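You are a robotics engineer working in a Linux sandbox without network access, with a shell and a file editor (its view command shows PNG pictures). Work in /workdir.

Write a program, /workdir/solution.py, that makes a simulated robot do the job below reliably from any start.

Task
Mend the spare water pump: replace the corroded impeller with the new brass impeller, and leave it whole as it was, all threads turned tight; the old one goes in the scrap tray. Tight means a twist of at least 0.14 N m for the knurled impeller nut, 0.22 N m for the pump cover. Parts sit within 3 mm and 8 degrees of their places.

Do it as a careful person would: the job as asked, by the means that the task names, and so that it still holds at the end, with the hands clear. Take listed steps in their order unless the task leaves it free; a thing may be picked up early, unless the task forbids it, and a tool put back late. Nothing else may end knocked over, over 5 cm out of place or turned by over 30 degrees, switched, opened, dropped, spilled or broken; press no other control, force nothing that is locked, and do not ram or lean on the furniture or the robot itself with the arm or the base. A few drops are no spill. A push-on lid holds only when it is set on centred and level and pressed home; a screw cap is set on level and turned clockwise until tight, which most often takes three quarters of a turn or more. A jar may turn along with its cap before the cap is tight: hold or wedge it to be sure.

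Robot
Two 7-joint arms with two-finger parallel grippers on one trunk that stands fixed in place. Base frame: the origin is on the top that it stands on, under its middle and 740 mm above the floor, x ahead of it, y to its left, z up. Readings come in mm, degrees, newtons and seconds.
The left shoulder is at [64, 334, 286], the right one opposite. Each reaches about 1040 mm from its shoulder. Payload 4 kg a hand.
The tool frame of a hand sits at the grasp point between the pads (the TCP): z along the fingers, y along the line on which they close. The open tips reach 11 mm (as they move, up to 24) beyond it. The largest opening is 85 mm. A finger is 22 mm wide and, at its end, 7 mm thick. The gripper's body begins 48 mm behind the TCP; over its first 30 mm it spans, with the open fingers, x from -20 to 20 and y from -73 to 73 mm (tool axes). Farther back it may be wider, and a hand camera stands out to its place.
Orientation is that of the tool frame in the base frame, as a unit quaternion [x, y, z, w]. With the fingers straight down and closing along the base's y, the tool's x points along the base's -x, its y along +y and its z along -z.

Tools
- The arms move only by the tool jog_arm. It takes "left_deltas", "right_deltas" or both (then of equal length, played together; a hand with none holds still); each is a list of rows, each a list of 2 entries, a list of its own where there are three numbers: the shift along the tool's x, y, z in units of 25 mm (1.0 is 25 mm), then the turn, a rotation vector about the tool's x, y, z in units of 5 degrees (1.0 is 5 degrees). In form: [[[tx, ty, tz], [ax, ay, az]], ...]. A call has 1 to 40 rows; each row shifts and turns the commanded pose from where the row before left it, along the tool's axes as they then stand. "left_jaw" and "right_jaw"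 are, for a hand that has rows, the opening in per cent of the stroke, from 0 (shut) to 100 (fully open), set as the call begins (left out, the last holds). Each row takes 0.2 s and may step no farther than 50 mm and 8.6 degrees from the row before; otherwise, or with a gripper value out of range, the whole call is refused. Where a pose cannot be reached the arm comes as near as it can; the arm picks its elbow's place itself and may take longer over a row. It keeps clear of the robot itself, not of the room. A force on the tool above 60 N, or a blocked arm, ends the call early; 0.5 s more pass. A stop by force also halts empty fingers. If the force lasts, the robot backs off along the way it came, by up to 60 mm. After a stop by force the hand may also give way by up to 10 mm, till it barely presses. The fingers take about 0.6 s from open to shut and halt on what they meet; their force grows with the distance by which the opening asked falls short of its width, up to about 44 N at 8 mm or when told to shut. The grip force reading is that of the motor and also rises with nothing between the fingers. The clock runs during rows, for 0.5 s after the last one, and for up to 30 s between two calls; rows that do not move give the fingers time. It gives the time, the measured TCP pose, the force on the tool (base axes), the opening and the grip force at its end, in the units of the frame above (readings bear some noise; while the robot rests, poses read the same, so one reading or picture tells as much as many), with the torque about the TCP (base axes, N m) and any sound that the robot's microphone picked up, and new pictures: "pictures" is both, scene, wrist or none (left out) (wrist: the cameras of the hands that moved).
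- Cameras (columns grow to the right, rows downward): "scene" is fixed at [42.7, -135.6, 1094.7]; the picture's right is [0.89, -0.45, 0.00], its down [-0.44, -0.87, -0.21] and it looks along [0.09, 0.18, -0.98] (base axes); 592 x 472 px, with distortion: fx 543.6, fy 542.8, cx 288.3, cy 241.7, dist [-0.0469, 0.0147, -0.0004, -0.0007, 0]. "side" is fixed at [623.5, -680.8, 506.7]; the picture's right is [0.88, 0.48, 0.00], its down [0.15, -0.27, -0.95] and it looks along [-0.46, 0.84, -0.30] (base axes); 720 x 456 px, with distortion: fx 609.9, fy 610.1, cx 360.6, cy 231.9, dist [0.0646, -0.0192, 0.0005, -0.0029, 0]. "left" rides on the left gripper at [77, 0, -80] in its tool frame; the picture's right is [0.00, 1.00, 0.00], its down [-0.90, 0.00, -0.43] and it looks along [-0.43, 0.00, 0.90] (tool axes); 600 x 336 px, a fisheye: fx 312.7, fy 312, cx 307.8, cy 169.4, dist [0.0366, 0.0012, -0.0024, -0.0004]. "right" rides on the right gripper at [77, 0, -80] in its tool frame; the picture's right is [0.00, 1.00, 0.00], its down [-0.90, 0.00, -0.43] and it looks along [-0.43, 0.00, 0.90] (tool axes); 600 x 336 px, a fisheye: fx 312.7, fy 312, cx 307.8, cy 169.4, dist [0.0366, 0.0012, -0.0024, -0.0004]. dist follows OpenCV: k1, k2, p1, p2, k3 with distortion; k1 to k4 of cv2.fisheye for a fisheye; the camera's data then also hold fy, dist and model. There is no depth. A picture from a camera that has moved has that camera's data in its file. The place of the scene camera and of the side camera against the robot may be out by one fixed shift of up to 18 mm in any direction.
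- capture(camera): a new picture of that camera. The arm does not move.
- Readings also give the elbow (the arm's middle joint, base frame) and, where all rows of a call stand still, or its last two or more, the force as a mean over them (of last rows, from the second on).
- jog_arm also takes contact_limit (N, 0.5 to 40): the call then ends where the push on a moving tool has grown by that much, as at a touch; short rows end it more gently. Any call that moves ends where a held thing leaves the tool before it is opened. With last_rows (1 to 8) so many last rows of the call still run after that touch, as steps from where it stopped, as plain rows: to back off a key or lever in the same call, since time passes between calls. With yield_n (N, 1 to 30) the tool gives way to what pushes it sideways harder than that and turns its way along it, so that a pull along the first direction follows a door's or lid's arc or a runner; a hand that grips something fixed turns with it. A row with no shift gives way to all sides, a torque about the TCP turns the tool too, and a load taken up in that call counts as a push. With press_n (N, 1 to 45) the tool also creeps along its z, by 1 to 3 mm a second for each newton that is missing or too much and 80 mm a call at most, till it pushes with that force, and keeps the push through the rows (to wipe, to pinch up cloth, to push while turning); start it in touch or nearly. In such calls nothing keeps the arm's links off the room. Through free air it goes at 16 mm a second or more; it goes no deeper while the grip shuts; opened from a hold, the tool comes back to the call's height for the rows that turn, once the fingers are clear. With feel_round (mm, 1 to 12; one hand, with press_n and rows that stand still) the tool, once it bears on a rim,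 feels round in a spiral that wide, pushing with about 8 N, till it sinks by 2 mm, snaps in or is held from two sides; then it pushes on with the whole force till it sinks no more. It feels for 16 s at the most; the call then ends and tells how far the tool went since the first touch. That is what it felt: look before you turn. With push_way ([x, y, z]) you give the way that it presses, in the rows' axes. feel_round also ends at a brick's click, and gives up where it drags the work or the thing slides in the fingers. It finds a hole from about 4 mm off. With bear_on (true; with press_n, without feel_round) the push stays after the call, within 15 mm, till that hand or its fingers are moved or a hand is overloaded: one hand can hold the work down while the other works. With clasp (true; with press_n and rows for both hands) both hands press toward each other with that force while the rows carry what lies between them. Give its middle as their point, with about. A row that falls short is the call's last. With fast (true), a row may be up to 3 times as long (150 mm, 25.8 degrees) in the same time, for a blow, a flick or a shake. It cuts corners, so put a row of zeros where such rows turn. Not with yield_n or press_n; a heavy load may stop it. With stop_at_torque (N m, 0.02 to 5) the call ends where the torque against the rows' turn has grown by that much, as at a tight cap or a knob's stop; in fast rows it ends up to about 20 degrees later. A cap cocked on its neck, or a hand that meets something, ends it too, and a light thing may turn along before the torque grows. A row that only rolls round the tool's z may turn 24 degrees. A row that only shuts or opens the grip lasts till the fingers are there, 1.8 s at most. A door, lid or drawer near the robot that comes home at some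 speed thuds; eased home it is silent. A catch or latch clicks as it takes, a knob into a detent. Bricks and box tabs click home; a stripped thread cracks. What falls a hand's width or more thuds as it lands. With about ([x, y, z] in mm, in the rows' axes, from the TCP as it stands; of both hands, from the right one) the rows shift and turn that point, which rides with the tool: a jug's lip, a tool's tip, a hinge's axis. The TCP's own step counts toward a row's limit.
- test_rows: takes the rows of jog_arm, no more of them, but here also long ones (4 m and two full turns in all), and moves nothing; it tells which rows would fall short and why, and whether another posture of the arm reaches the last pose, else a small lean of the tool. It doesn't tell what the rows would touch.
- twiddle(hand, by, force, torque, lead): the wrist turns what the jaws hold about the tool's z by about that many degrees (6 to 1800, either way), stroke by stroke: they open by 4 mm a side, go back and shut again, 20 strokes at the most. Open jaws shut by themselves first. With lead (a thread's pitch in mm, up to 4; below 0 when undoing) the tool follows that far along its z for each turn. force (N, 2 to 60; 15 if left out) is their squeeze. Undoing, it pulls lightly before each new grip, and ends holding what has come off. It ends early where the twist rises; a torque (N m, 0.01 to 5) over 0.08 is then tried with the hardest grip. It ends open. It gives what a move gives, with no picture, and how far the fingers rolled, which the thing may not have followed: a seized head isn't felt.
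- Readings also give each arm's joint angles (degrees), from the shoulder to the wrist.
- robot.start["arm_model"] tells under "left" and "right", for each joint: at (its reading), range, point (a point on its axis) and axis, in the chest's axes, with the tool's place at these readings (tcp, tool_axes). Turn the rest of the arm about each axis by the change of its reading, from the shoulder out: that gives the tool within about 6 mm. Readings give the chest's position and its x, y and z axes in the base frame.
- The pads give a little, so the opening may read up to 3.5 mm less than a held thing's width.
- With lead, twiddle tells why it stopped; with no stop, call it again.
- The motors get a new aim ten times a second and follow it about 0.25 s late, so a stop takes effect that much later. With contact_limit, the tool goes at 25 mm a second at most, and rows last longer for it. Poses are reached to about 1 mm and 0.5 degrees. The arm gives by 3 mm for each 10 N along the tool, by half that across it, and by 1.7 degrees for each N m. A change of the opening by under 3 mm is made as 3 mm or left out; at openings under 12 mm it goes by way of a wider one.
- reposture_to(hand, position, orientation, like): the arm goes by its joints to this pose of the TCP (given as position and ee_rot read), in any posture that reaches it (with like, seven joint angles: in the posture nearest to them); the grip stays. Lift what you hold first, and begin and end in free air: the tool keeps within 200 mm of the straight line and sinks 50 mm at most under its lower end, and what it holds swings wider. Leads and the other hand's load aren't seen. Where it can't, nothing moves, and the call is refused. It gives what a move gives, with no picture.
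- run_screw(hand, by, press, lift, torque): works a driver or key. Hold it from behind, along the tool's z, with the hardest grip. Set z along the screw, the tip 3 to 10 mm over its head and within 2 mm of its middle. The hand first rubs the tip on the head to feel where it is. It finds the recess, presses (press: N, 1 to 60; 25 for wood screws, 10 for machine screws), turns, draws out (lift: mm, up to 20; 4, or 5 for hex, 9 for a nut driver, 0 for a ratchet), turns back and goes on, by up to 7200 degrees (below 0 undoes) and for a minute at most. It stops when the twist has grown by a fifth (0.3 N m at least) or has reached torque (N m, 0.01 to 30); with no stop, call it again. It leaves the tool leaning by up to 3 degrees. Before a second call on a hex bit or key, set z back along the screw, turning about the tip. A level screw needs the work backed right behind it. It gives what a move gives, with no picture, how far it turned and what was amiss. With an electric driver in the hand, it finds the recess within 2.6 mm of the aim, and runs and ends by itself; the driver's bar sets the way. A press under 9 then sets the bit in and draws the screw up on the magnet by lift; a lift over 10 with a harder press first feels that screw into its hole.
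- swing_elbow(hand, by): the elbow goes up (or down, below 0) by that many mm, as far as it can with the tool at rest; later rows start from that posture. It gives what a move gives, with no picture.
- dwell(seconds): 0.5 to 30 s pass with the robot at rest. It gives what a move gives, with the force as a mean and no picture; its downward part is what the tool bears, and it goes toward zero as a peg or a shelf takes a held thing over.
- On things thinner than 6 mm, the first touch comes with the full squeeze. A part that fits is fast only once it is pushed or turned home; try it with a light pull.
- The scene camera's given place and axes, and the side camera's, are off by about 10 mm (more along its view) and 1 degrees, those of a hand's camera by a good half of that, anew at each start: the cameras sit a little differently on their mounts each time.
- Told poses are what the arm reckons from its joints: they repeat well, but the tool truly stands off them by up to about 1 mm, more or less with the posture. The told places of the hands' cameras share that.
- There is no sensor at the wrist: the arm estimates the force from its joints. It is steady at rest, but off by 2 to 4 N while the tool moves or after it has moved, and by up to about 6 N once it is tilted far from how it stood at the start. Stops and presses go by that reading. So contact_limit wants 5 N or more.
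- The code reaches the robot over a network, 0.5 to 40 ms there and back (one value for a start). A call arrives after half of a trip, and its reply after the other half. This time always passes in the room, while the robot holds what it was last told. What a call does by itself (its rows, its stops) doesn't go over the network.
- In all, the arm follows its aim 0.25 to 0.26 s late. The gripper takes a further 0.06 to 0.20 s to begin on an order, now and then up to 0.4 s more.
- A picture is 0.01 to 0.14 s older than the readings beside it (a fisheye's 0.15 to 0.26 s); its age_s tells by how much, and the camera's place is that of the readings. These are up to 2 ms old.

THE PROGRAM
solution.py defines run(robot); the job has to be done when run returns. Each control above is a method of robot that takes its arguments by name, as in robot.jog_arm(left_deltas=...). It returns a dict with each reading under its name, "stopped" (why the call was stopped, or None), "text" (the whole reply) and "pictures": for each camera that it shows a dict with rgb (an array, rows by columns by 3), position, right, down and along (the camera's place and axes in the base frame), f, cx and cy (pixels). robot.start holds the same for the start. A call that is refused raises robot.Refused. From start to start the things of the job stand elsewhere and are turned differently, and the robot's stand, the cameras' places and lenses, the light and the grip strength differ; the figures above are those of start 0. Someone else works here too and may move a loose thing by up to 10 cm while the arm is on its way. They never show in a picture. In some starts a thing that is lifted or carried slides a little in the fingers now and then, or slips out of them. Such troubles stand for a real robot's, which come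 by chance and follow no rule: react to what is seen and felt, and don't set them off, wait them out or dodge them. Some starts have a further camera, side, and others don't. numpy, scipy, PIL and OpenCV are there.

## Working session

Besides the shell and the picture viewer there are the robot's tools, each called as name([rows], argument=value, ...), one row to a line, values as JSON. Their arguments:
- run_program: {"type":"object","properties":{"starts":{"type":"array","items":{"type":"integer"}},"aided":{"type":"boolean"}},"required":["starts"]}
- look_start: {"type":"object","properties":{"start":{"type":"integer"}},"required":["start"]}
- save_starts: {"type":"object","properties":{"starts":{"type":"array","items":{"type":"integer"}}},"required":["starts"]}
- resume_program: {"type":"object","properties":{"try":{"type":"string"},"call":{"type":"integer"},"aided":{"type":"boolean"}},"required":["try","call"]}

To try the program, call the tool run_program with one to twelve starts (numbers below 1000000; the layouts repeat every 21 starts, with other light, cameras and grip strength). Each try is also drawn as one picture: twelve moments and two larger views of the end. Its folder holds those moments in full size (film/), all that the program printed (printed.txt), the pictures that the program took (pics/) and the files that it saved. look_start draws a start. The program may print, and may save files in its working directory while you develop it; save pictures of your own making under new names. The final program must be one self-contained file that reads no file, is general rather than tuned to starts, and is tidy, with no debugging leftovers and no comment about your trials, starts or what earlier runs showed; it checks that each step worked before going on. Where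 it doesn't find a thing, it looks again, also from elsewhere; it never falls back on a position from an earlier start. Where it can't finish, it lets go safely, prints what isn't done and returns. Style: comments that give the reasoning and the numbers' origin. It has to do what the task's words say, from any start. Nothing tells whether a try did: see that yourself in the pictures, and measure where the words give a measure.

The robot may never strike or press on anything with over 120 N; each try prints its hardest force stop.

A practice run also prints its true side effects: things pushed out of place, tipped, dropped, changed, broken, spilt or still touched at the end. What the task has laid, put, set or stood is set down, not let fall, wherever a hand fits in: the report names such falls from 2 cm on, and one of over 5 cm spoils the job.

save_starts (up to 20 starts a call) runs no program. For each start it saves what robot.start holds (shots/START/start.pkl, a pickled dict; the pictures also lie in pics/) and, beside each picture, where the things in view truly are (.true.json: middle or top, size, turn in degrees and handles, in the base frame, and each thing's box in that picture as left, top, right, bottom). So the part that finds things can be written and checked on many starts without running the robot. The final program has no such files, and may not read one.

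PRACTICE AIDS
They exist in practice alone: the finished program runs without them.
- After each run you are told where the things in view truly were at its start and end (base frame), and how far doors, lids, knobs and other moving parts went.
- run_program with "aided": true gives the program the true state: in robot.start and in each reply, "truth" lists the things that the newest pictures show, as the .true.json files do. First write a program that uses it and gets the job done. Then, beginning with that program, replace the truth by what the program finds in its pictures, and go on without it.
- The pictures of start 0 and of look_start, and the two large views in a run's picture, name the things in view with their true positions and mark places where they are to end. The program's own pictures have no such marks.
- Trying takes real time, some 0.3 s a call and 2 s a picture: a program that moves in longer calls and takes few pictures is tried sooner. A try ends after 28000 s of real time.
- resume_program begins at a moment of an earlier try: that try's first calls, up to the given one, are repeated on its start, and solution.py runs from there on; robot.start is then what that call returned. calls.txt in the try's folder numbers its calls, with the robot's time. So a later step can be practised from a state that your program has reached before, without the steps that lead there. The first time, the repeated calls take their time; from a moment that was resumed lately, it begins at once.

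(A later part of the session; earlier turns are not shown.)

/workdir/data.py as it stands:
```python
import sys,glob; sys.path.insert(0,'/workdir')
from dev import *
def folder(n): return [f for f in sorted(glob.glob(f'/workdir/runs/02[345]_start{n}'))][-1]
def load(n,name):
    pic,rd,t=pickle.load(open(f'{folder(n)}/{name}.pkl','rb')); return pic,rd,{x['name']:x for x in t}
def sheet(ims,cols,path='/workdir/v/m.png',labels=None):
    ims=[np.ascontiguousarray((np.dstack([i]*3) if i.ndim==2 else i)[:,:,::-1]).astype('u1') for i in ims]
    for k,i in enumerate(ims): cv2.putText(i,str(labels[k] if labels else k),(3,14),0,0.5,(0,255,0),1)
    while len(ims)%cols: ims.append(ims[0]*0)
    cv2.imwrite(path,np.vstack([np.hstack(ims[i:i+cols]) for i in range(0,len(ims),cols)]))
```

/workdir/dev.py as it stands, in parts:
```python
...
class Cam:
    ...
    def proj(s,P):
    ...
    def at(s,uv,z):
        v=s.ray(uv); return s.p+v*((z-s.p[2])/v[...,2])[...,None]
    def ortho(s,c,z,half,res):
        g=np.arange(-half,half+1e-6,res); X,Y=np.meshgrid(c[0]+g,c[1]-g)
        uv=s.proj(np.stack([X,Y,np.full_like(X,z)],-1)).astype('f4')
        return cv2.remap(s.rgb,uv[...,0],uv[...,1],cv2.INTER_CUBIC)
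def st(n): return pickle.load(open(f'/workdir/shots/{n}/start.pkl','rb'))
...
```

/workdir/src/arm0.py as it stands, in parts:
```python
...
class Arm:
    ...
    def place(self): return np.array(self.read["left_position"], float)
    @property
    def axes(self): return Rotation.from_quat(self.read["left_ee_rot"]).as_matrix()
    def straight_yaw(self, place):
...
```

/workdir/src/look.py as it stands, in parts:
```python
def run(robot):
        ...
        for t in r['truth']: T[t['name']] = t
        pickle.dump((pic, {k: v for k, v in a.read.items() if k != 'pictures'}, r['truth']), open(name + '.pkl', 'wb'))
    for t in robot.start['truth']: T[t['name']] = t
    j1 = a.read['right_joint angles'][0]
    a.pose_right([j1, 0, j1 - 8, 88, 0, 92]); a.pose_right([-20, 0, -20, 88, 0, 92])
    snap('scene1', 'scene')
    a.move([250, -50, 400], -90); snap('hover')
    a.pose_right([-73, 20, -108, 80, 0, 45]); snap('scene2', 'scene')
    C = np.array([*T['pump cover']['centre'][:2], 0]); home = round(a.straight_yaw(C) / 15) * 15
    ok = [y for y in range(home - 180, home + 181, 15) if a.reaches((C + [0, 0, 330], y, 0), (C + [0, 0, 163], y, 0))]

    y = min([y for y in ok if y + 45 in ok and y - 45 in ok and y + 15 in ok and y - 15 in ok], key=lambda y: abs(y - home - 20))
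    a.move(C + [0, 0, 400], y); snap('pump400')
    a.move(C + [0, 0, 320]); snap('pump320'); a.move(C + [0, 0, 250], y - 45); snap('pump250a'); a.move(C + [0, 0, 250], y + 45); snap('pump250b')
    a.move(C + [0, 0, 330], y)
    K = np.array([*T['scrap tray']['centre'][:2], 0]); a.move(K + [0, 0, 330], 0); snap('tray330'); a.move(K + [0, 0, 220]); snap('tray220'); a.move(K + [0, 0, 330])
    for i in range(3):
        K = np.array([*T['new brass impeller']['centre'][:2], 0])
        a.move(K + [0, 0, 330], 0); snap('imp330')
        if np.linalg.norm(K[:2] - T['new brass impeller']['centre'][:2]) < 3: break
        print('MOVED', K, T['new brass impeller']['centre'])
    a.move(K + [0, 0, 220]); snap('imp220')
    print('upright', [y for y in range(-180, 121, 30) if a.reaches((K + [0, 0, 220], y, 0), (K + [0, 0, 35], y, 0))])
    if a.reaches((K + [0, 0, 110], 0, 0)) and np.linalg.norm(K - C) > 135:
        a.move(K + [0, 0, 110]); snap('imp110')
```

View /workdir/v/m.png

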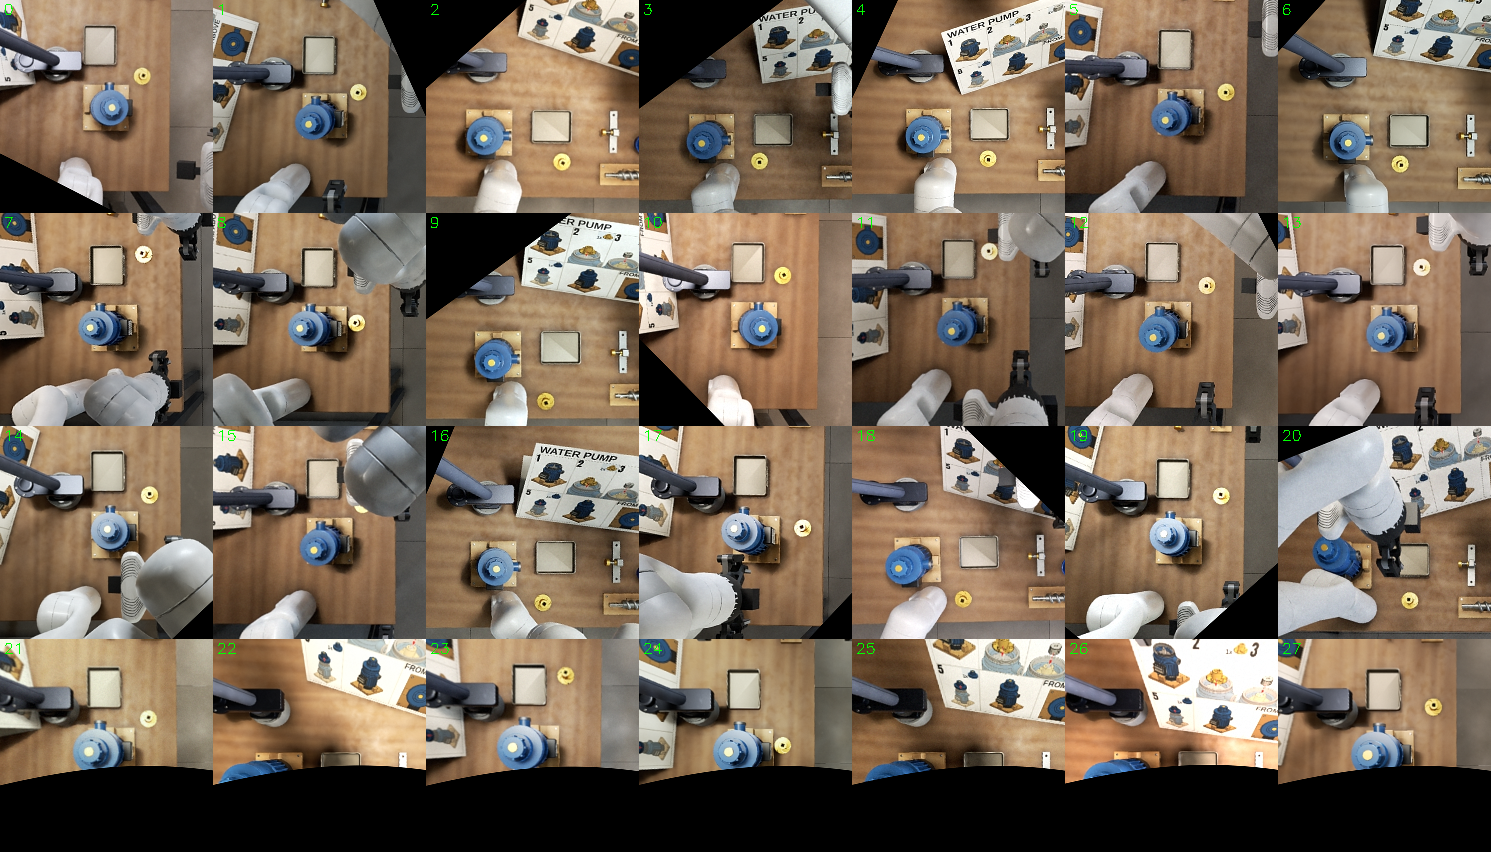

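```bash
cd /workdir && cat > /tmp/p.py <<'EOF'
from data import *
def edges(img):
    f=np.log(cv2.GaussianBlur(img.astype('f4'),(0,0),0.8)+12)
    gx,gy=cv2.Sobel(f,-1,1,0)/8,-cv2.Sobel(f,-1,0,1)/8
    return ((gx*gx-gy*gy).sum(2)+2j*(gx*gy).sum(2))/((gx*gx+gy*gy).sum(2)+3*0.02**2)
def ring(c,xy,z,rs,half,res):
    D=edges(c.ortho(xy,z,half,res)); t=np.linspace(0,2*np.pi,120,endpoint=False)
    u=(half+np.outer(rs,np.cos(t)))/res; v=(half-np.outer(rs,np.sin(t)))/res
    return (D[np.round(v).astype(int),np.round(u).astype(int)]*np.exp(-2j*t)).real.mean(1)
def best(c,xy,z,r,res=0.5):
    half=r+12; D=edges(c.ortho(xy,z,half,res)); t=np.linspace(0,2*np.pi,60,endpoint=False); g=np.arange(-9,9.1,0.5)
    u=(half+g[None,:,None]+r*np.cos(t))/res+0*g[:,None,None]; v=(half-g[:,None,None]-r*np.sin(t))/res+0*g[None,:,None]
    S=(D[np.round(v).astype(int),np.round(u).astype(int)]*np.exp(-2j*t)).real.mean(2); i,j=np.unravel_index(S.argmax(),S.shape)
    return np.array(xy)+[g[j],g[i]],S.max()
def scan(items,z0,r0,zs,rs):
    M=0
    for pic,xy in items:
        c=Cam(pic); p,s=best(c,xy,z0,r0)
        M=M+np.array([ring(c,p,z,rs,rs[-1]+3,0.5) for z in zs])/len(items)
    from scipy.ndimage import maximum_filter
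    pk=np.argwhere((M==maximum_filter(M,(7,5)))&(M>0.3))
    print([(float(rs[j]),int(zs[i]),round(float(M[i,j]),2)) for i,j in pk]); return M
it=[(load(n,k)[0],load(n,k)[2]['pump cover']['centre'][:2]) for n in range(21) for k in ('pump320','pump250a')]
for r in (8,9,10,11): print(r,np.mean([best(Cam(p),xy,198,r)[1] for p,xy in it[::4]]))
A=scan(it,198,10,np.arange(130,205,1.5),np.arange(4,56,0.5))
it=[(load(n,k)[0],load(n,k)[2]['new brass impeller']['centre'][:2]) for n in range(21) for k in ('imp110','imp220') if glob.glob(folder(n)+'/'+k+'.pkl')]
B=scan(it,2,26,np.arange(-4,30,1),np.arange(3,32,0.5))
ims=[]
for n in (0,2,3,7,8,9,13,16,17,20):
    pic,rd,T=load(n,'pump250a'); ims.append(Cam(pic).ortho(T['pump cover']['centre'],198,56,0.75))
for n in (0,2,3,7,8,9,13,16,17,20):
    pic,rd,T=load(n,'pump250b'); ims.append(Cam(pic).ortho(T['pump cover']['centre'],198,56,0.75))
for n in (0,2,3,7,8,9,13,16,17,20):
    pic,rd,T=load(n,'imp220'); ims.append(Cam(pic).ortho(T['new brass impeller']['centre'],24,37.3,0.5))
for n in (0,2,4,7,10,11,13,15,17,20):
    pic,rd,T=load(n,'imp110'); ims.append(Cam(pic).ortho(T['new brass impeller']['centre'],24,37.3,0.5))
for n in (0,2,3,7,8,9,13,16,17,20):
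    pic,rd,T=load(n,'tray220'); ims.append(Cam(pic).ortho(T['scrap tray']['centre'],22,89.5,1.2))
sheet(ims,10)
EOF
PYTHONPATH=. python3 /tmp/p.py
```

```text
Traceback (most recent call last):
  File "/tmp/p.py", line 1, in <module>
    from data import *
  File "/workdir/data.py", line 2, in <module>
    from dev import *
  File "/workdir/dev.py", line 1, in <module>
    import numpy as np, cv2, pickle, json
ModuleNotFoundError: No module named 'cv2'
```

View /workdir/v/m.png

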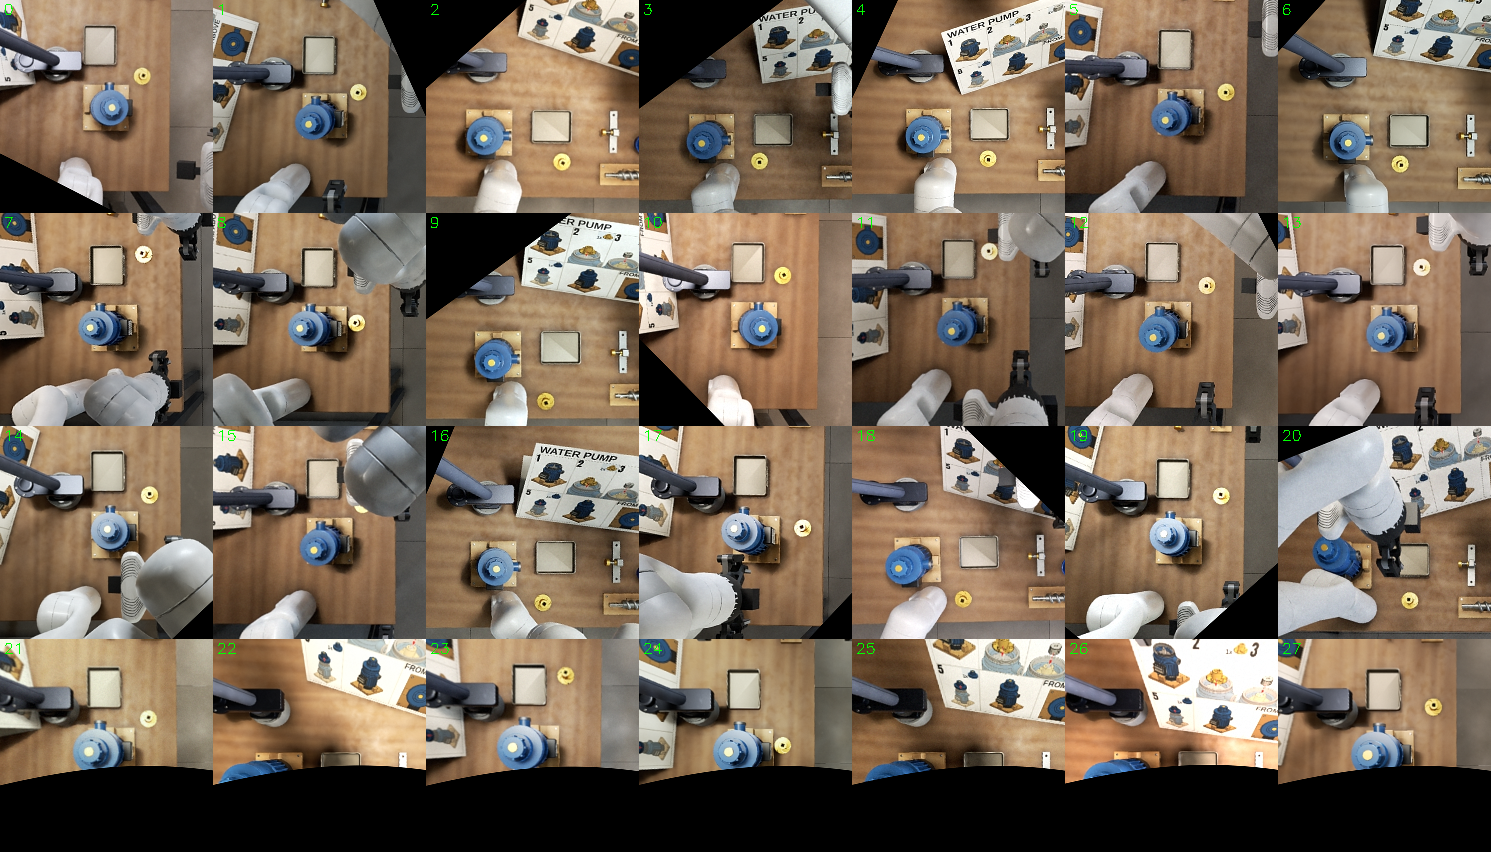

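```bash
cd /workdir && rm v/m.png && cp /tmp/p.py t1.py && python3 t1.py
```

```text
8 0.7862949771382381
9 0.7398704518838778
10 0.6019421229200714
11 0.3428847358809126
[(28.5, 152, 0.31), (48.5, 155, 0.59), (30.0, 167, 0.35), (28.0, 175, 0.36), (19.5, 196, 0.47), (8.5, 199, 0.72)]
[(26.0, 2, 0.78), (12.0, 4, 0.37), (11.0, 21, 0.54), (5.5, 24, 0.68)]
```

View /workdir/v/m.png

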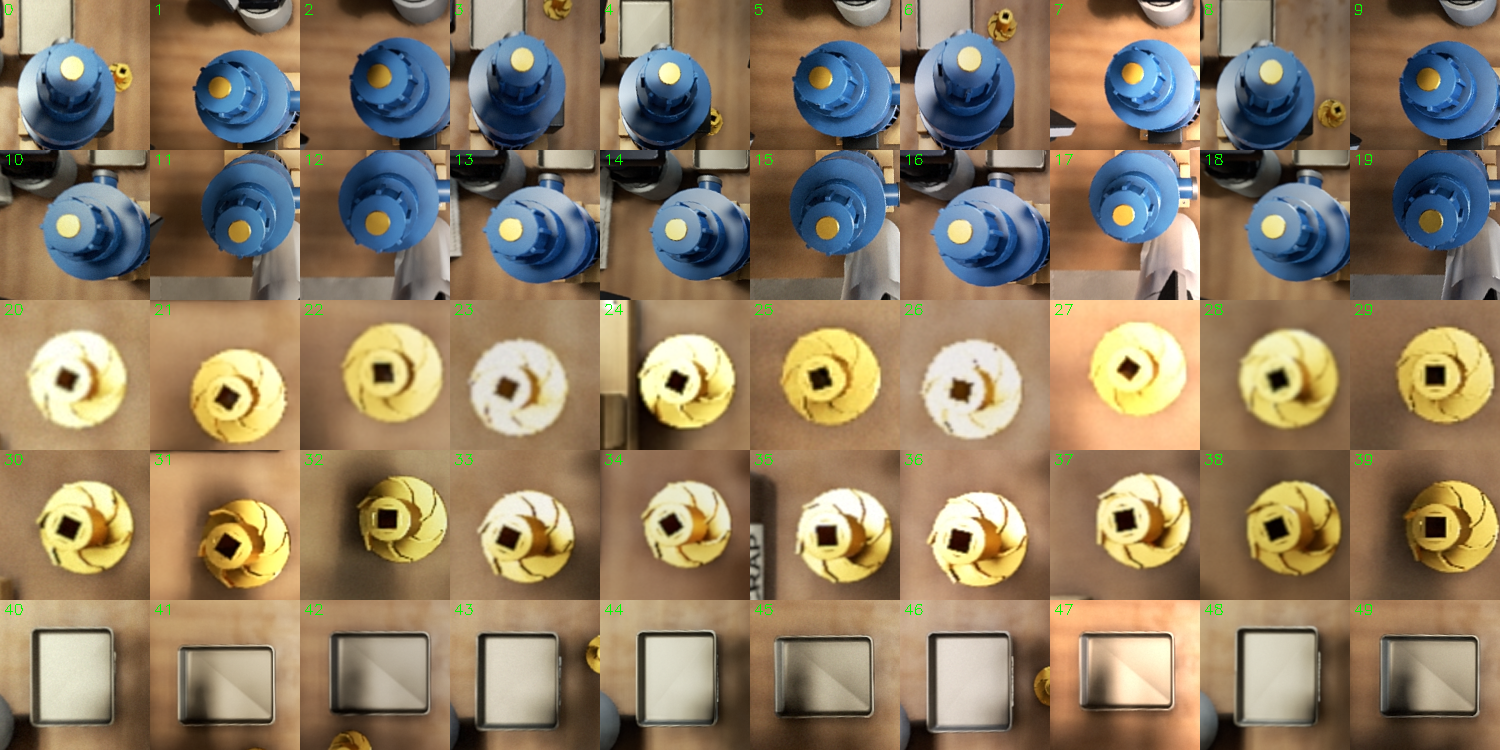

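```bash
cd /workdir
cat > t1.py <<'EOF'
from data import *
def vert(c,o,u,half,res,z0=-10,z1=210):
    g=np.arange(-half,half,res); z=np.arange(z1,z0,-res); P=np.array(o)+g[None,:,None]*np.array(u)+z[:,None,None]*np.array([0,0,1.])
    uv=c.proj(P).astype('f4'); im=cv2.remap(c.rgb,uv[...,0],uv[...,1],cv2.INTER_CUBIC)
    for k in range(-100,101,25): cv2.line(im,(int((k+half)/res),0),(int((k+half)/res),im.shape[0]),(255,0,0) if k%50==0 else (120,120,0),1)
    for k in range(0,201,50): cv2.line(im,(0,int((z1-k)/res)),(im.shape[1],int((z1-k)/res)),(255,0,0),1)
    return im
ims=[]
for n in range(21):
    s=st(n)['pictures']['side']; print(n,np.round(s['position']),end='; ')
out=[]
for n in (0,5,7,2,3,9):
    c=Cam(st(n)['pictures']['side']); C=load(n,'pump320')[2]['pump cover']['centre']; v=np.array(C[:2])-c.p[:2]
    u=[1,0,0] if abs(v[1])>abs(v[0]) else [0,1,0]
    out.append(vert(c,[C[0],C[1],0],u,125,0.6))
sheet(out,3,labels=[0,5,7,2,3,9])
EOF
python3 t1.py
```

```text
0 [ 624. -681.  507.]; 1 [1179.  500.  414.]; 2 [ 860. -626.  475.]; 3 [1387. -375.  633.]; 4 [ 950. -629.  447.]; 5 [712. 528. 437.]; 6 [ 913. -646.  379.]; 7 [ 641. -729.  382.]; 8 [868. 813. 654.]; 9 [1202. -724.  689.]; 10 [ 733. -671.  502.]; 11 [ 751. -602.  370.]; 12 [608. 629. 544.]; 13 [ 637. -708.  459.]; 14 [905. 732. 691.]; 15 [ 749. -682.  390.]; 16 [ 798. -786.  489.]; 17 [  805. -1030.   574.]; 18 [1142. -866.  570.]; 19 [774. 488. 477.]; 20 [ 999. -522.  604.]; 
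```

View /workdir/v/m.png

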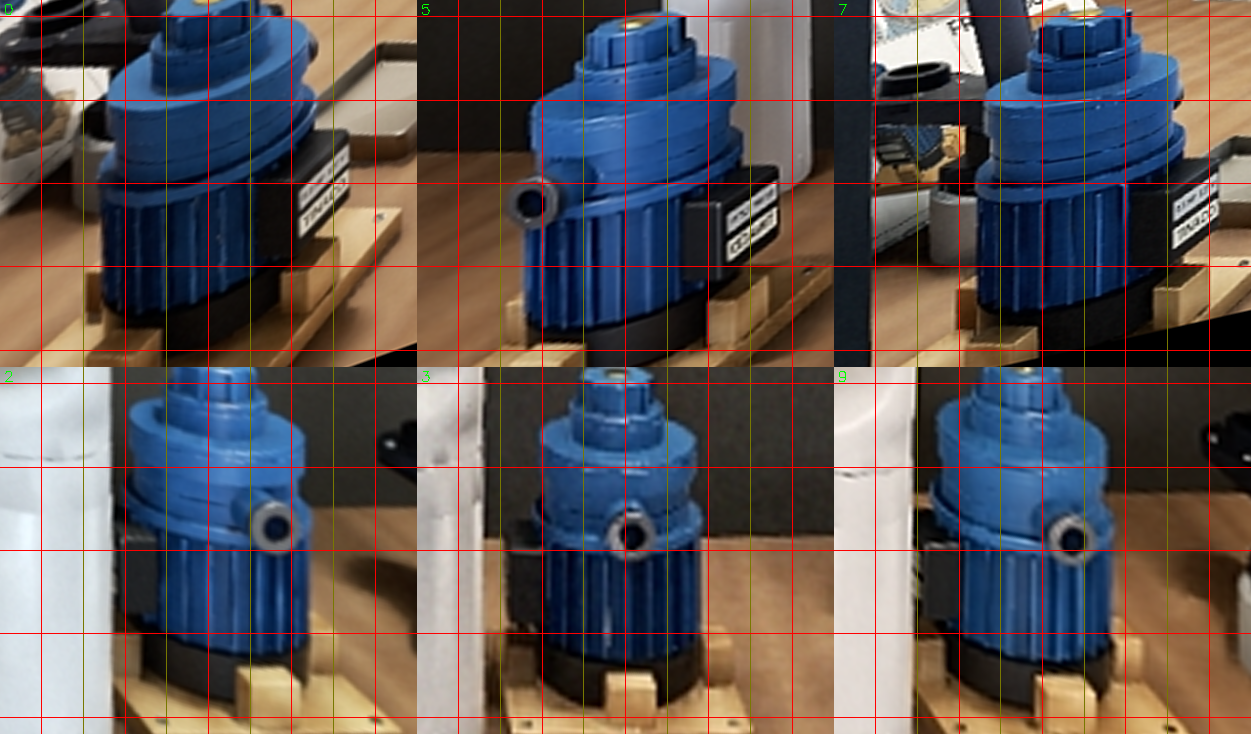

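```bash
cd /workdir
cat > src/see.py <<'EOF'
class View:
    """One picture, with the geometry of the camera that took it."""

    def __init__(self, picture, shift=0.0):
        self.rgb = picture["rgb"]
        self.place = np.array(picture["position"], float) + shift
        self.axes = np.column_stack([picture["right"], picture["down"], picture["along"]])
        self.focal = np.array([picture["f"], picture.get("fy", picture["f"])])
        self.middle = np.array([picture["cx"], picture["cy"]])
        self.dist = np.array(picture.get("dist", [0] * 5), float)
        self.fisheye = picture.get("model") == "fisheye"

    def pixels(self, points):
        """Where points of the base frame show in the picture; far outside it if behind the lens."""
        x, y, z = np.moveaxis((points - self.place) @ self.axes, -1, 0)
        k, side = self.dist, np.hypot(x, y) + 1e-9
        angle = np.arctan2(side, z)
        if self.fisheye:
            scale = angle * np.polyval([*k[3::-1], 1], angle ** 2) / side
            u, v = x * scale, y * scale
        else:
            x, y = x / np.maximum(z, 1), y / np.maximum(z, 1)
            r2 = x * x + y * y
            scale = np.polyval([k[4], k[1], k[0], 1], r2)
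            u = x * scale + 2 * k[2] * x * y + k[3] * (r2 + 2 * x * x)
            v = y * scale + 2 * k[3] * x * y + k[2] * (r2 + 2 * y * y)
        ahead = angle < (1.3 if self.fisheye else 0.8)  # the lens formulas fold back beyond this
        return np.where(ahead[..., None], np.stack([u, v], -1) * self.focal + self.middle, -99)

    def pixel_size(self, xy, z):
        return np.linalg.norm(self.place - [*xy, z]) / self.focal[0]

    def plan(self, xy, z, count, cell):
        """The level plane at height z, seen from above: rows along y, columns along x,
        `count` cells to each side of xy. Gives the log of the colours, and what is in view."""
        steps = np.arange(-count, count + 1) * cell
        x, y = np.meshgrid(xy[0] + steps, xy[1] + steps)
        uv = self.pixels(np.stack([x, y, np.full_like(x, z)], -1)).astype("f4")
        rgb = cv2.remap(self.rgb, uv[..., 0], uv[..., 1], cv2.INTER_LINEAR, borderMode=cv2.BORDER_REPLICATE)
        seen = ((uv >= 0) & (uv <= np.array(self.rgb.shape[1::-1]) - 1)).all(-1)
        return np.log(rgb.astype("f4") + 12), seen  # the 12 keeps the grain of black parts small

    def edges(self, xy, z, count, cell):
        """Edges in that plane as complex numbers: twice the edge's direction as the phase, and a
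        size that is near 1 for any clear edge, so glare and dim light count alike."""
        colour, seen = self.plan(xy, z, count, cell)
        colour = cv2.GaussianBlur(colour, (0, 0), 0.8)
        slope = (cv2.Sobel(colour, -1, 1, 0) + 1j * cv2.Sobel(colour, -1, 0, 1)) / 8
        faint = 0.03  # a change of 3 % from cell to cell is still wood grain or noise
        size = (np.abs(slope) ** 2).sum(-1) + 3 * faint ** 2
        return (slope ** 2).sum(-1) / size * ndimage.binary_erosion(seen, iterations=2)

    def colour(self, xy, z, inner, outer):
        """The median log colour of a ring round xy."""
        turn = np.linspace(0, 2 * np.pi, 36, endpoint=False)
        ring = np.outer(np.linspace(inner, outer, 5), np.exp(1j * turn)).ravel()
        uv = self.pixels(np.column_stack([xy[0] + ring.real, xy[1] + ring.imag, np.full(ring.size, z)]))
        u, v = np.clip(np.round(uv), 0, np.array(self.rgb.shape[1::-1]) - 1).astype(int).T
        return np.log(np.median(self.rgb[v, u], axis=0) + 12)


def circle(radius):
    """An outline: its points and their normals, as complex numbers."""
    normals = np.exp(2j * np.pi * np.arange(96) / 96)
    return radius * normals, normals


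def oblong(length, width, yaw):
    along = np.linspace(-0.42, 0.42, 24)  # short of the corners, which are rounded
    points = np.concatenate([length / 2 + 1j * width * along, length * along + 0.5j * width])
    normals = np.repeat([1, 1j], along.size)
    turn = np.exp(1j * np.radians(yaw))
    return np.append(points, -points) * turn, np.append(normals, normals) * turn


def agreement(edges, outline, cell):
    """For each cell, how well the edges follow the outline laid round it, from -1 to 1."""
    points, normals = outline
    half = int(np.abs(points).max() / cell) + 2
    stencil = np.zeros((2 * half + 1, 2 * half + 1), complex)
    column, row = half + points.real / cell, half + points.imag / cell
    for r in (np.floor(row), np.floor(row) + 1):
        for c in (np.floor(column), np.floor(column) + 1):
            share = (1 - np.abs(row - r)) * (1 - np.abs(column - c)) / points.size
            np.add.at(stencil, (r.astype(int), c.astype(int)), share * normals ** 2)
    return sum(cv2.filter2D(pick(edges).astype("f4"), -1, pick(stencil).astype("f4"), borderType=cv2.BORDER_CONSTANT)
               for pick in (np.real, np.imag))


def peaks(fit, xy, count, cell, reach, most):
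    """The best hilltops of a map within `reach` of its middle, as (fit, place), between cells."""
    steps = np.arange(-count, count + 1) * cell
    tops = (fit == ndimage.maximum_filter(fit, 7)) & (np.hypot(*np.meshgrid(steps, steps)) <= reach) & (fit > 0)
    found = []
    for row, column in sorted(np.argwhere(tops), key=lambda at: -fit[tuple(at)])[:most]:
        fine = [(c - a) / (2 * (2 * b - a - c) + 1e-9)
                for a, b, c in (fit[row, column - 1:column + 2], fit[row - 1:row + 2, column])]
        found.append((float(fit[row, column]), xy + steps[[column, row]] + cell * np.array(fine)))
    return found


def match(view, circles, xy, foot, reach, most=6):
    """Places near xy where a round part shows. `circles` are its edges: (radius, height over its foot)."""
    cell = view.pixel_size(xy, foot + max(height for _, height in circles))
    count = int((reach + max(radius for radius, _ in circles)) / cell) + 4
    fit = np.mean([agreement(view.edges(xy, foot + height, count, cell), circle(radius), cell)
                   for radius, height in circles], axis=0)
    return peaks(fit, np.asarray(xy, float), count, cell, reach, most)


def match_tray(view, xy, reach, most=3):
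    cell = max(view.pixel_size(xy, 22), 1.5)
    count = int((reach + 80) / cell) + 4
    edges = view.edges(xy, 22, count, cell)
    fit = np.max([agreement(edges, oblong(118, 98, yaw), cell) for yaw in range(0, 180, 4)], axis=0)
    return peaks(fit, np.asarray(xy, float), count, cell, reach, most)


def square_yaw(view, xy, z, side):
    """How a square of this side round xy is turned (it repeats every 90 degrees), and how clearly."""
    cell = view.pixel_size(xy, z) / 1.5
    count = int(side / cell) + 4
    edges = view.edges(xy, z, count, cell)
    steps = np.arange(-count, count + 1) * cell
    near = np.hypot(*np.meshgrid(steps, steps)) < 0.72 * side
    total = (edges[near] ** 2 * np.abs(edges[near])).sum()
    return np.degrees(np.angle(total)) / 4, np.abs(total) / (np.abs(edges[near]) ** 3).sum()
EOF
cat > t1.py <<'EOF'
from data import *
from scipy import ndimage
import time
exec(open('src/see.py').read())
COV=[(8.5,58),(20,57),(47.5,20)]; IMP=[(26,2),(5.7,24)]
def rep(name,views,fn,key,tol):
    good=[];bad=[];err=[];miss=[]
    for n,v,T in views:
        if key not in T: continue
        t=np.array(T[key]['centre'][:2]); c=fn(v,t)
        g=[(s,p) for s,p in c if np.linalg.norm(p-t)<tol]; b=[s for s,p in c if np.linalg.norm(p-t)>=tol+20]
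        good.append(g[0][0] if g else 0); bad.append(b[0] if b else 0)
        if g: err.append(np.linalg.norm(g[0][1]-t))
        if good[-1]<=bad[-1]+0.05: miss.append((n,round(good[-1],2),round(bad[-1],2)))
    print(f"{name:22s} true min/med {min(good):.2f}/{np.median(good):.2f} false max/med {max(bad):.2f}/{np.median(bad):.2f} err max {max(err):.1f} miss {miss}")
def V(k): return [(n,View(load(n,k)[0]),{**load(n,'tray330')[2],**load(n,'imp330')[2],**load(n,'pump320')[2]}) for n in range(21) if glob.glob(folder(n)+'/'+k+'.pkl')]
S=[(n,View(st(n)['pictures']['scene']),T) for n,_,T in V('pump320')]
mid=np.array([150.,-80])
t=time.time()
rep('scene cover',S,lambda v,t:match(v,COV,mid,140,500),'pump cover',35); print(time.time()-t)
rep('scene imp',S,lambda v,t:match(v,IMP,mid,0,500),'new brass impeller',35)
rep('scene tray',S,lambda v,t:match_tray(v,mid,500),'scrap tray',35); print(time.time()-t)
for k in ('pump400','pump320','pump250a','pump250b'): rep(k+' cover',V(k),lambda v,t:match(v,COV,t,140,60 if '250' in k else 300),'pump cover',15)
for k in ('imp330','imp220','imp110'): rep(k+' imp',V(k),lambda v,t:match(v,IMP,t,0,300 if '330' in k else 120),'new brass impeller',15)
for k in ('tray330','tray220'): rep(k+' tray',V(k),lambda v,t:match_tray(v,t,250),'scrap tray',15)
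for k in ('imp330','imp220','imp110'):
    e=[];q=[]
    for n,v,T in V(k):
        t=T['new brass impeller']; p=match(v,IMP,np.array(t['centre'][:2]),0,20)[0][1]; y,c=square_yaw(v,p,24,11); e.append((y-t['yaw']+45)%90-45); q.append(c)
    print(k,np.round(e).astype(int),np.min(q).round(2))
EOF
python3 t1.py
```

```text
scene cover            true min/med 0.61/0.77 false max/med 0.60/0.51 err max 28.9 miss []
8.563417911529541
scene imp              true min/med 0.00/0.92 false max/med 0.69/0.67 err max 28.5 miss [(15, 0, 0.66)]
scene tray             true min/med 0.00/0.85 false max/med 0.76/0.68 err max 25.9 miss [(20, 0, 0.73)]
38.85723304748535
pump400 cover          true min/med 0.37/0.60 false max/med 0.43/0.35 err max 12.6 miss [(8, 0.37, 0.35)]
pump320 cover          true min/med 0.38/0.61 false max/med 0.36/0.31 err max 11.9 miss [(8, 0.4, 0.36)]
pump250a cover         true min/med 0.38/0.61 false max/med 0.21/0.00 err max 12.3 miss []
pump250b cover         true min/med 0.39/0.63 false max/med 0.24/0.00 err max 12.7 miss []
imp330 imp             true min/med 0.85/0.91 false max/med 0.51/0.41 err max 12.4 miss []
imp220 imp             true min/med 0.76/0.86 false max/med 0.37/0.22 err max 11.7 miss []
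imp110 imp             true min/med 0.58/0.72 false max/med 0.33/0.27 err max 11.0 miss []
tray330 tray           true min/med 0.66/0.84 false max/med 0.64/0.50 err max 14.0 miss []
tray220 tray           true min/med 0.63/0.84 false max/med 0.55/0.00 err max 13.2 miss []
imp330 [ 1  0  2  0  1  4  1  2  3  0  3 -1  2  2 -5  0  0  1  2  5  0] 0.29
imp220 [ 0  0  1 -1  0 -2  2  0 -1 -1  0  4  1  0 -3  0  0 -1  2  0  0] 0.5
imp110 [ 0  0  2  0  0  1  0  0  2  0  0  1 -1  0 -1] 0.6
```

```bash
cd /workdir && cat > t2.py <<'EOF'
from data import *
from scipy import ndimage
from scipy.optimize import least_squares
from scipy.spatial.transform import Rotation
exec(open('src/see.py').read())
COV=[(8.5,58),(20,57),(47.5,20)]; IMP=[(26,2),(5.7,24)]
def view(n,k,x=np.zeros(6)):
    pic,rd,T=load(n,k); R=Rot.from_quat(rd['left_ee_rot']).as_matrix(); v=View(pic,R@x[:3]); v.axes=R@Rot.from_rotvec(np.radians(x[3:])).as_matrix()@R.T@v.axes; return v,R,T
E=[];I=[];sc=[]
for n in range(21):
    obs=[]
    for k in ('pump400','pump320','pump250a','pump250b'):
        v,R,T=view(n,k); C=np.array(T['pump cover']['centre'][:2]); s,p=match(v,COV[:1],C,140,20)[0]; sc.append(s)
        obs.append((v,R,v.pixels(np.array([*p,198.5]))))
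    def res(x):
        out=[]
        for v,R,uv in obs:
            p0,a0=v.place,v.axes; v.place=p0+R@x[2:5]; v.axes=R@Rot.from_rotvec(np.radians(x[5:])).as_matrix()@R.T@a0
            out+=list((v.pixels(np.array([*x[:2],198.5]))-uv)/0.5); v.place,v.axes=p0,a0
        return np.r_[out,x[2:5]/5,x[5:]/0.5]
    r=least_squares(res,np.r_[p,np.zeros(6)]); x=r.x
    line=f"{n} axis {x[:2]-C} cal {x[2:]} rms {np.sqrt(np.mean(r.fun[:8]**2))*0.5:.2f}"
    for k in ('imp330','imp220','imp110'):
        if not glob.glob(folder(n)+'/'+k+'.pkl'): continue
        v,R,T=view(n,k,x[2:]); t=np.array(T['new brass impeller']['centre'][:2]); s,p=match(v,IMP,t,0,20)[0]; line+=f" {np.round(p-t,1)}"
    v,R,T=view(n,'pump250a',x[2:]); line+=f" cov {match(v,COV,C,140,20)[0][0]:.2f}"
    print(line.replace('  ',' '))
print(min(sc))
EOF
python3 t2.py
```

```text
0 axis [-0.74 1.11] cal [ 3.53 -2.38 0.17 0.03 0.11 0.03] rms 0.08 [0.1 0.2] [-0.3 0.1] [0.5 1.1] cov 0.69
1 axis [ 0.26 -0.97] cal [-4.98 0.08 6.92 -0.11 -0.95 0.01] rms 0.27 [-0. -1.] [-0.2 -1.1] cov 0.72
2 axis [1.14 0.4 ] cal [ 0.2 -10.31 -1.9  0.33  0.11  0.14] rms 0.06 [1.6 0.7] [1.1 0.6] [1.1 1. ] cov 0.54
3 axis [ 1.25 -0.21] cal [-2.16 -0.98 2.62 -0.67 -0.36 0.01] rms 0.11 [-0.2 -1.6] [ 0.2 -1.2] cov 0.78
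4 axis [1.65 1.06] cal [-3.67 1.68 -4.12 0.04 0.3 -0.03] rms 0.32 [0.8 1.3] [0.8 1.8] [1.4 1.2] cov 0.56
5 axis [-0.53 -1.16] cal [-1.46 -1.5  8.66 0.28 -0.74 0.01] rms 0.14 [-0.1 -1.8] [-0.4 -1.8] [ 0.4 -1.8] cov 0.65
6 axis [-0.67 0.95] cal [-7.14 2.71 -2.12 0.  -0.14 -0.04] rms 0.17 [-0.3 0.5] [-0.5 1.1] [-0.4 1.3] cov 0.51
7 axis [1.12 0.01] cal [ 8.5 -5.1  1.12 0.35 0.44 0.07] rms 0.18 [1.8 0.5] [1.8 0.3] [ 2.2 -0.2] cov 0.67
8 axis [1.03 1.56] cal [ 1.89 -4.39 -4.98 0.17 -0.11 0.05] rms 0.44 [1.1 1.4] [0.7 1.9] cov 0.63
9 axis [-0.58 0.51] cal [-0.53 -4.22 1.03 -0.36 0.24 0.06] rms 0.25 [-0.7 0.7] [-1.3 0.6] cov 0.68
10 axis [ 0.16 -0.98] cal [ 6.24 0.57 -8.26 -0.2  0.41 -0. ] rms 0.47 [ 0.7 -0.2] [ 1. -0.6] [ 1.5 -0.9] cov 0.60
11 axis [ 1.09 -1.27] cal [ 0.13 -2.72 2.71 0.49 -0.02 0.04] rms 0.21 [ 0.4 -1. ] [ 1. -1.8] [ 2. -1.1] cov 0.72
12 axis [1.16 0.87] cal [-1.91 2.97 2.3  0.52 -0.35 -0.04] rms 0.12 [4. 1.2] [1.9 1.6] [1.9 1. ] cov 0.59
13 axis [ 0.7 -0.54] cal [-70.4  -0.17 114.5  1.44 13.61  0.21] rms 3.50 [14.3 1.7] [-0.7 -0. ] [-2.3 0.8] cov 0.07
14 axis [-0.9 -0.17] cal [-4.37 1.11 7.03 -0.7 -0.67 -0. ] rms 0.20 [-0. -1.] [-0.4 -0.9] [-0.1 -0.4] cov 0.70
15 axis [ 0.12 -0.12] cal [-0.07 4.01 6.85 0.27 -0.55 -0.05] rms 0.18 [ 0.2 -1.9] [ 0.5 -1.5] [ 1.2 -1.2] cov 0.66
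16 axis [-0.86 0.98] cal [-2.59 3.51 -7.16 -0.04 0.31 -0.04] rms 0.15 [-1.3 0.8] [-0.9 -0.8] cov 0.54
17 axis [-0.22 1.78] cal [-0.46 -2.18 2.65 0.24 -0.28 0.03] rms 0.08 [0.2 2.7] [0.2 1.2] [0.5 1.1] cov 0.69
18 axis [0.93 0.72] cal [-6.49 -0.4  4.48 0.02 -0.25 0.01] rms 0.36 [0.1 1. ] [1.1 1.5] cov 0.66
19 axis [-0.91 -0.55] cal [-0.1  2.93 9.77 0.17 -0.6 -0.04] rms 0.11 [-1.8 -0.9] [-1.4 -0.8] [-0.5 -0.4] cov 0.70
20 axis [0.26 0.17] cal [-4.35 -2.07 2.41 -0.16 -0.31 0.03] rms 0.12 [-0.4 0.4] [-0.4 1.2] [0.7 0.6] cov 0.75
0.4046870470046997
```

```bash
cd /workdir
cat > t3.py <<'EOF'
from data import *
from scipy import ndimage
exec(open('src/see.py').read())
for k in ('scene','hover','pump400','tray330','imp330'):
    W=[];F=[]
    for n in range(21):
        v=View(st(n)['pictures']['scene'] if k=='scene' else load(n,k)[0]); A=n not in (2,3,4,6,9,16,18,20)
        f=(lambda p:p) if A else (lambda p:(p[1]+150,-p[0]-50))
        col,seen=v.plan([150,-80],0,200,2.5); col=cv2.GaussianBlur(col,(0,0),2)
        def get(ps):
            out=[]
            for p in ps:
                p=f(p); r,c=int((p[1]+80)/2.5+200),int((p[0]-150)/2.5+200)
                if 0<=r<401 and 0<=c<401 and seen[r,c]: x=col[r,c]; out.append((x[0]-x[2],x[1]-(x[0]+x[2])/2,x.mean()))
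            return np.array(out).reshape(-1,3)
        w=get([(320,y) for y in range(-340,160,25)]+[(260,y) for y in (-340,-300,-260,150)]); fl=get([(x,y) for x in (390,430,470) for y in range(-340,160,50)])
        if len(w)>3 and len(fl)>3: W.append(np.r_[np.percentile(w[:,0],[15,50,85]),np.median(w[:,1]),np.median(fl[:,0]),np.percentile(fl[:,0],90),np.median(fl[:,1])])
    W=np.array(W); print(k,len(W),'wood p15,50,85,tint | floor 50,90,tint\n  min',W.min(0),'\n  med',np.median(W,0),'\n  max',W.max(0),'\n  gap p15-floor90 min',np.sort(W[:,0]-W[:,5])[:4],' ref-floor90',np.sort(W[:,1]-W[:,5])[:4],'ref-p15',np.sort(W[:,1]-W[:,0])[-4:])
EOF
python3 t3.py
```

```text
scene 21 wood p15,50,85,tint | floor 50,90,tint
  min [-0.07 -0.02  0.47 -0.01  0.04  0.05 -0.01] 
  med [0.07 0.5  0.56 0.02 0.11 0.15 0.01] 
  max [0.6  0.63 0.68 0.04 0.3  0.31 0.03] 
  gap p15-floor90 min [-0.17 -0.14 -0.14 -0.11]  ref-floor90 [-0.07  0.1   0.19  0.29] ref-p15 [0.48 0.5  0.52 0.56]
hover 13 wood p15,50,85,tint | floor 50,90,tint
  min [ 0.45  0.47  0.48  0.    0.07  0.1  -0.01] 
  med [0.49 0.5  0.53 0.02 0.13 0.15 0.02] 
  max [0.52 0.53 0.54 0.05 0.27 0.28 0.05] 
  gap p15-floor90 min [0.24 0.26 0.26 0.28]  ref-floor90 [0.25 0.27 0.28 0.31] ref-p15 [0.02 0.02 0.03 0.04]
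pump400 21 wood p15,50,85,tint | floor 50,90,tint
  min [ 0.    0.49  0.52 -0.    0.06  0.09 -0.01] 
  med [0.47 0.54 0.58 0.02 0.13 0.16 0.01] 
  max [0.56 0.72 0.76 0.07 0.26 0.28 0.05] 
  gap p15-floor90 min [-0.16 -0.13 -0.11 -0.08]  ref-floor90 [0.31 0.32 0.32 0.34] ref-p15 [0.52 0.54 0.56 0.61]
tray330 8 wood p15,50,85,tint | floor 50,90,tint
  min [-0.08  0.48  0.56 -0.    0.05  0.07 -0.  ] 
  med [0.05 0.56 0.63 0.01 0.17 0.2  0.01] 
  max [0.16 0.68 0.75 0.05 0.26 0.29 0.05] 
  gap p15-floor90 min [-0.23 -0.23 -0.22 -0.15]  ref-floor90 [0.35 0.35 0.38 0.38] ref-p15 [0.56 0.58 0.61 0.62]
imp330 12 wood p15,50,85,tint | floor 50,90,tint
  min [-0.07 -0.06  0.39 -0.    0.05  0.07 -0.01] 
  med [0.04 0.06 0.57 0.   0.17 0.18 0.01] 
  max [0.5  0.58 0.63 0.04 0.27 0.29 0.05] 
  gap p15-floor90 min [-0.26 -0.24 -0.23 -0.16]  ref-floor90 [-0.24 -0.23 -0.21 -0.16] ref-p15 [0.05 0.05 0.07 0.08]
```

```bash
cd /workdir && cat > t3.py <<'EOF'
from data import *
from scipy import ndimage
exec(open('src/see.py').read())
def bare(v,xy,count=160,cell=2.5):
    col,seen=v.plan(xy,0,count,cell); col=cv2.GaussianBlur(col,(0,0),1.2)
    warm=col[...,0]-col[...,2]; tint=col[...,1]-(col[...,0]+col[...,2])/2
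    s=np.arange(-count,count+1)*cell; X,Y=np.meshgrid(s,s)
    m=seen&(warm>0.28)&(np.hypot(X,Y)<260)
    if m.sum()<300: return seen&False
    w,t=np.median(warm[m]),np.median(tint[m])
    lum=col.mean(-1); g=np.hypot(cv2.Sobel(lum,-1,1,0),cv2.Sobel(lum,-1,0,1))/8
    steep=np.hypot(X+xy[0]-v.place[0],Y+xy[1]-v.place[1])<1.2*v.place[2]
    return seen&steep&(np.abs(warm-w)<0.17)&(np.abs(tint-t)<0.05)&(g<0.07)
ims=[]
for n in (0,7,8,11,13,17,2,3,4,9,16,20):
    C=np.array(load(n,'pump320')[2]['pump cover']['centre'][:2]); F=0
    for k in ('hover','pump400','pump320','pump250a','pump250b','tray330','imp330'): F=F+bare(View(load(n,k)[0]),C).astype(int)
    free=ndimage.binary_opening(F>0,iterations=3); d=ndimage.distance_transform_edt(np.pad(free,1))[1:-1,1:-1]*2.5
    im=np.dstack([free*90+np.minimum(F,4)*25,(d>50)*120+(d>67)*70+(d>85)*60,free*60]); ims.append(im[::-1])
sheet(ims,4,labels=(0,7,8,11,13,17,2,3,4,9,16,20))
EOF
python3 t3.py
```

```text
(no output)
```

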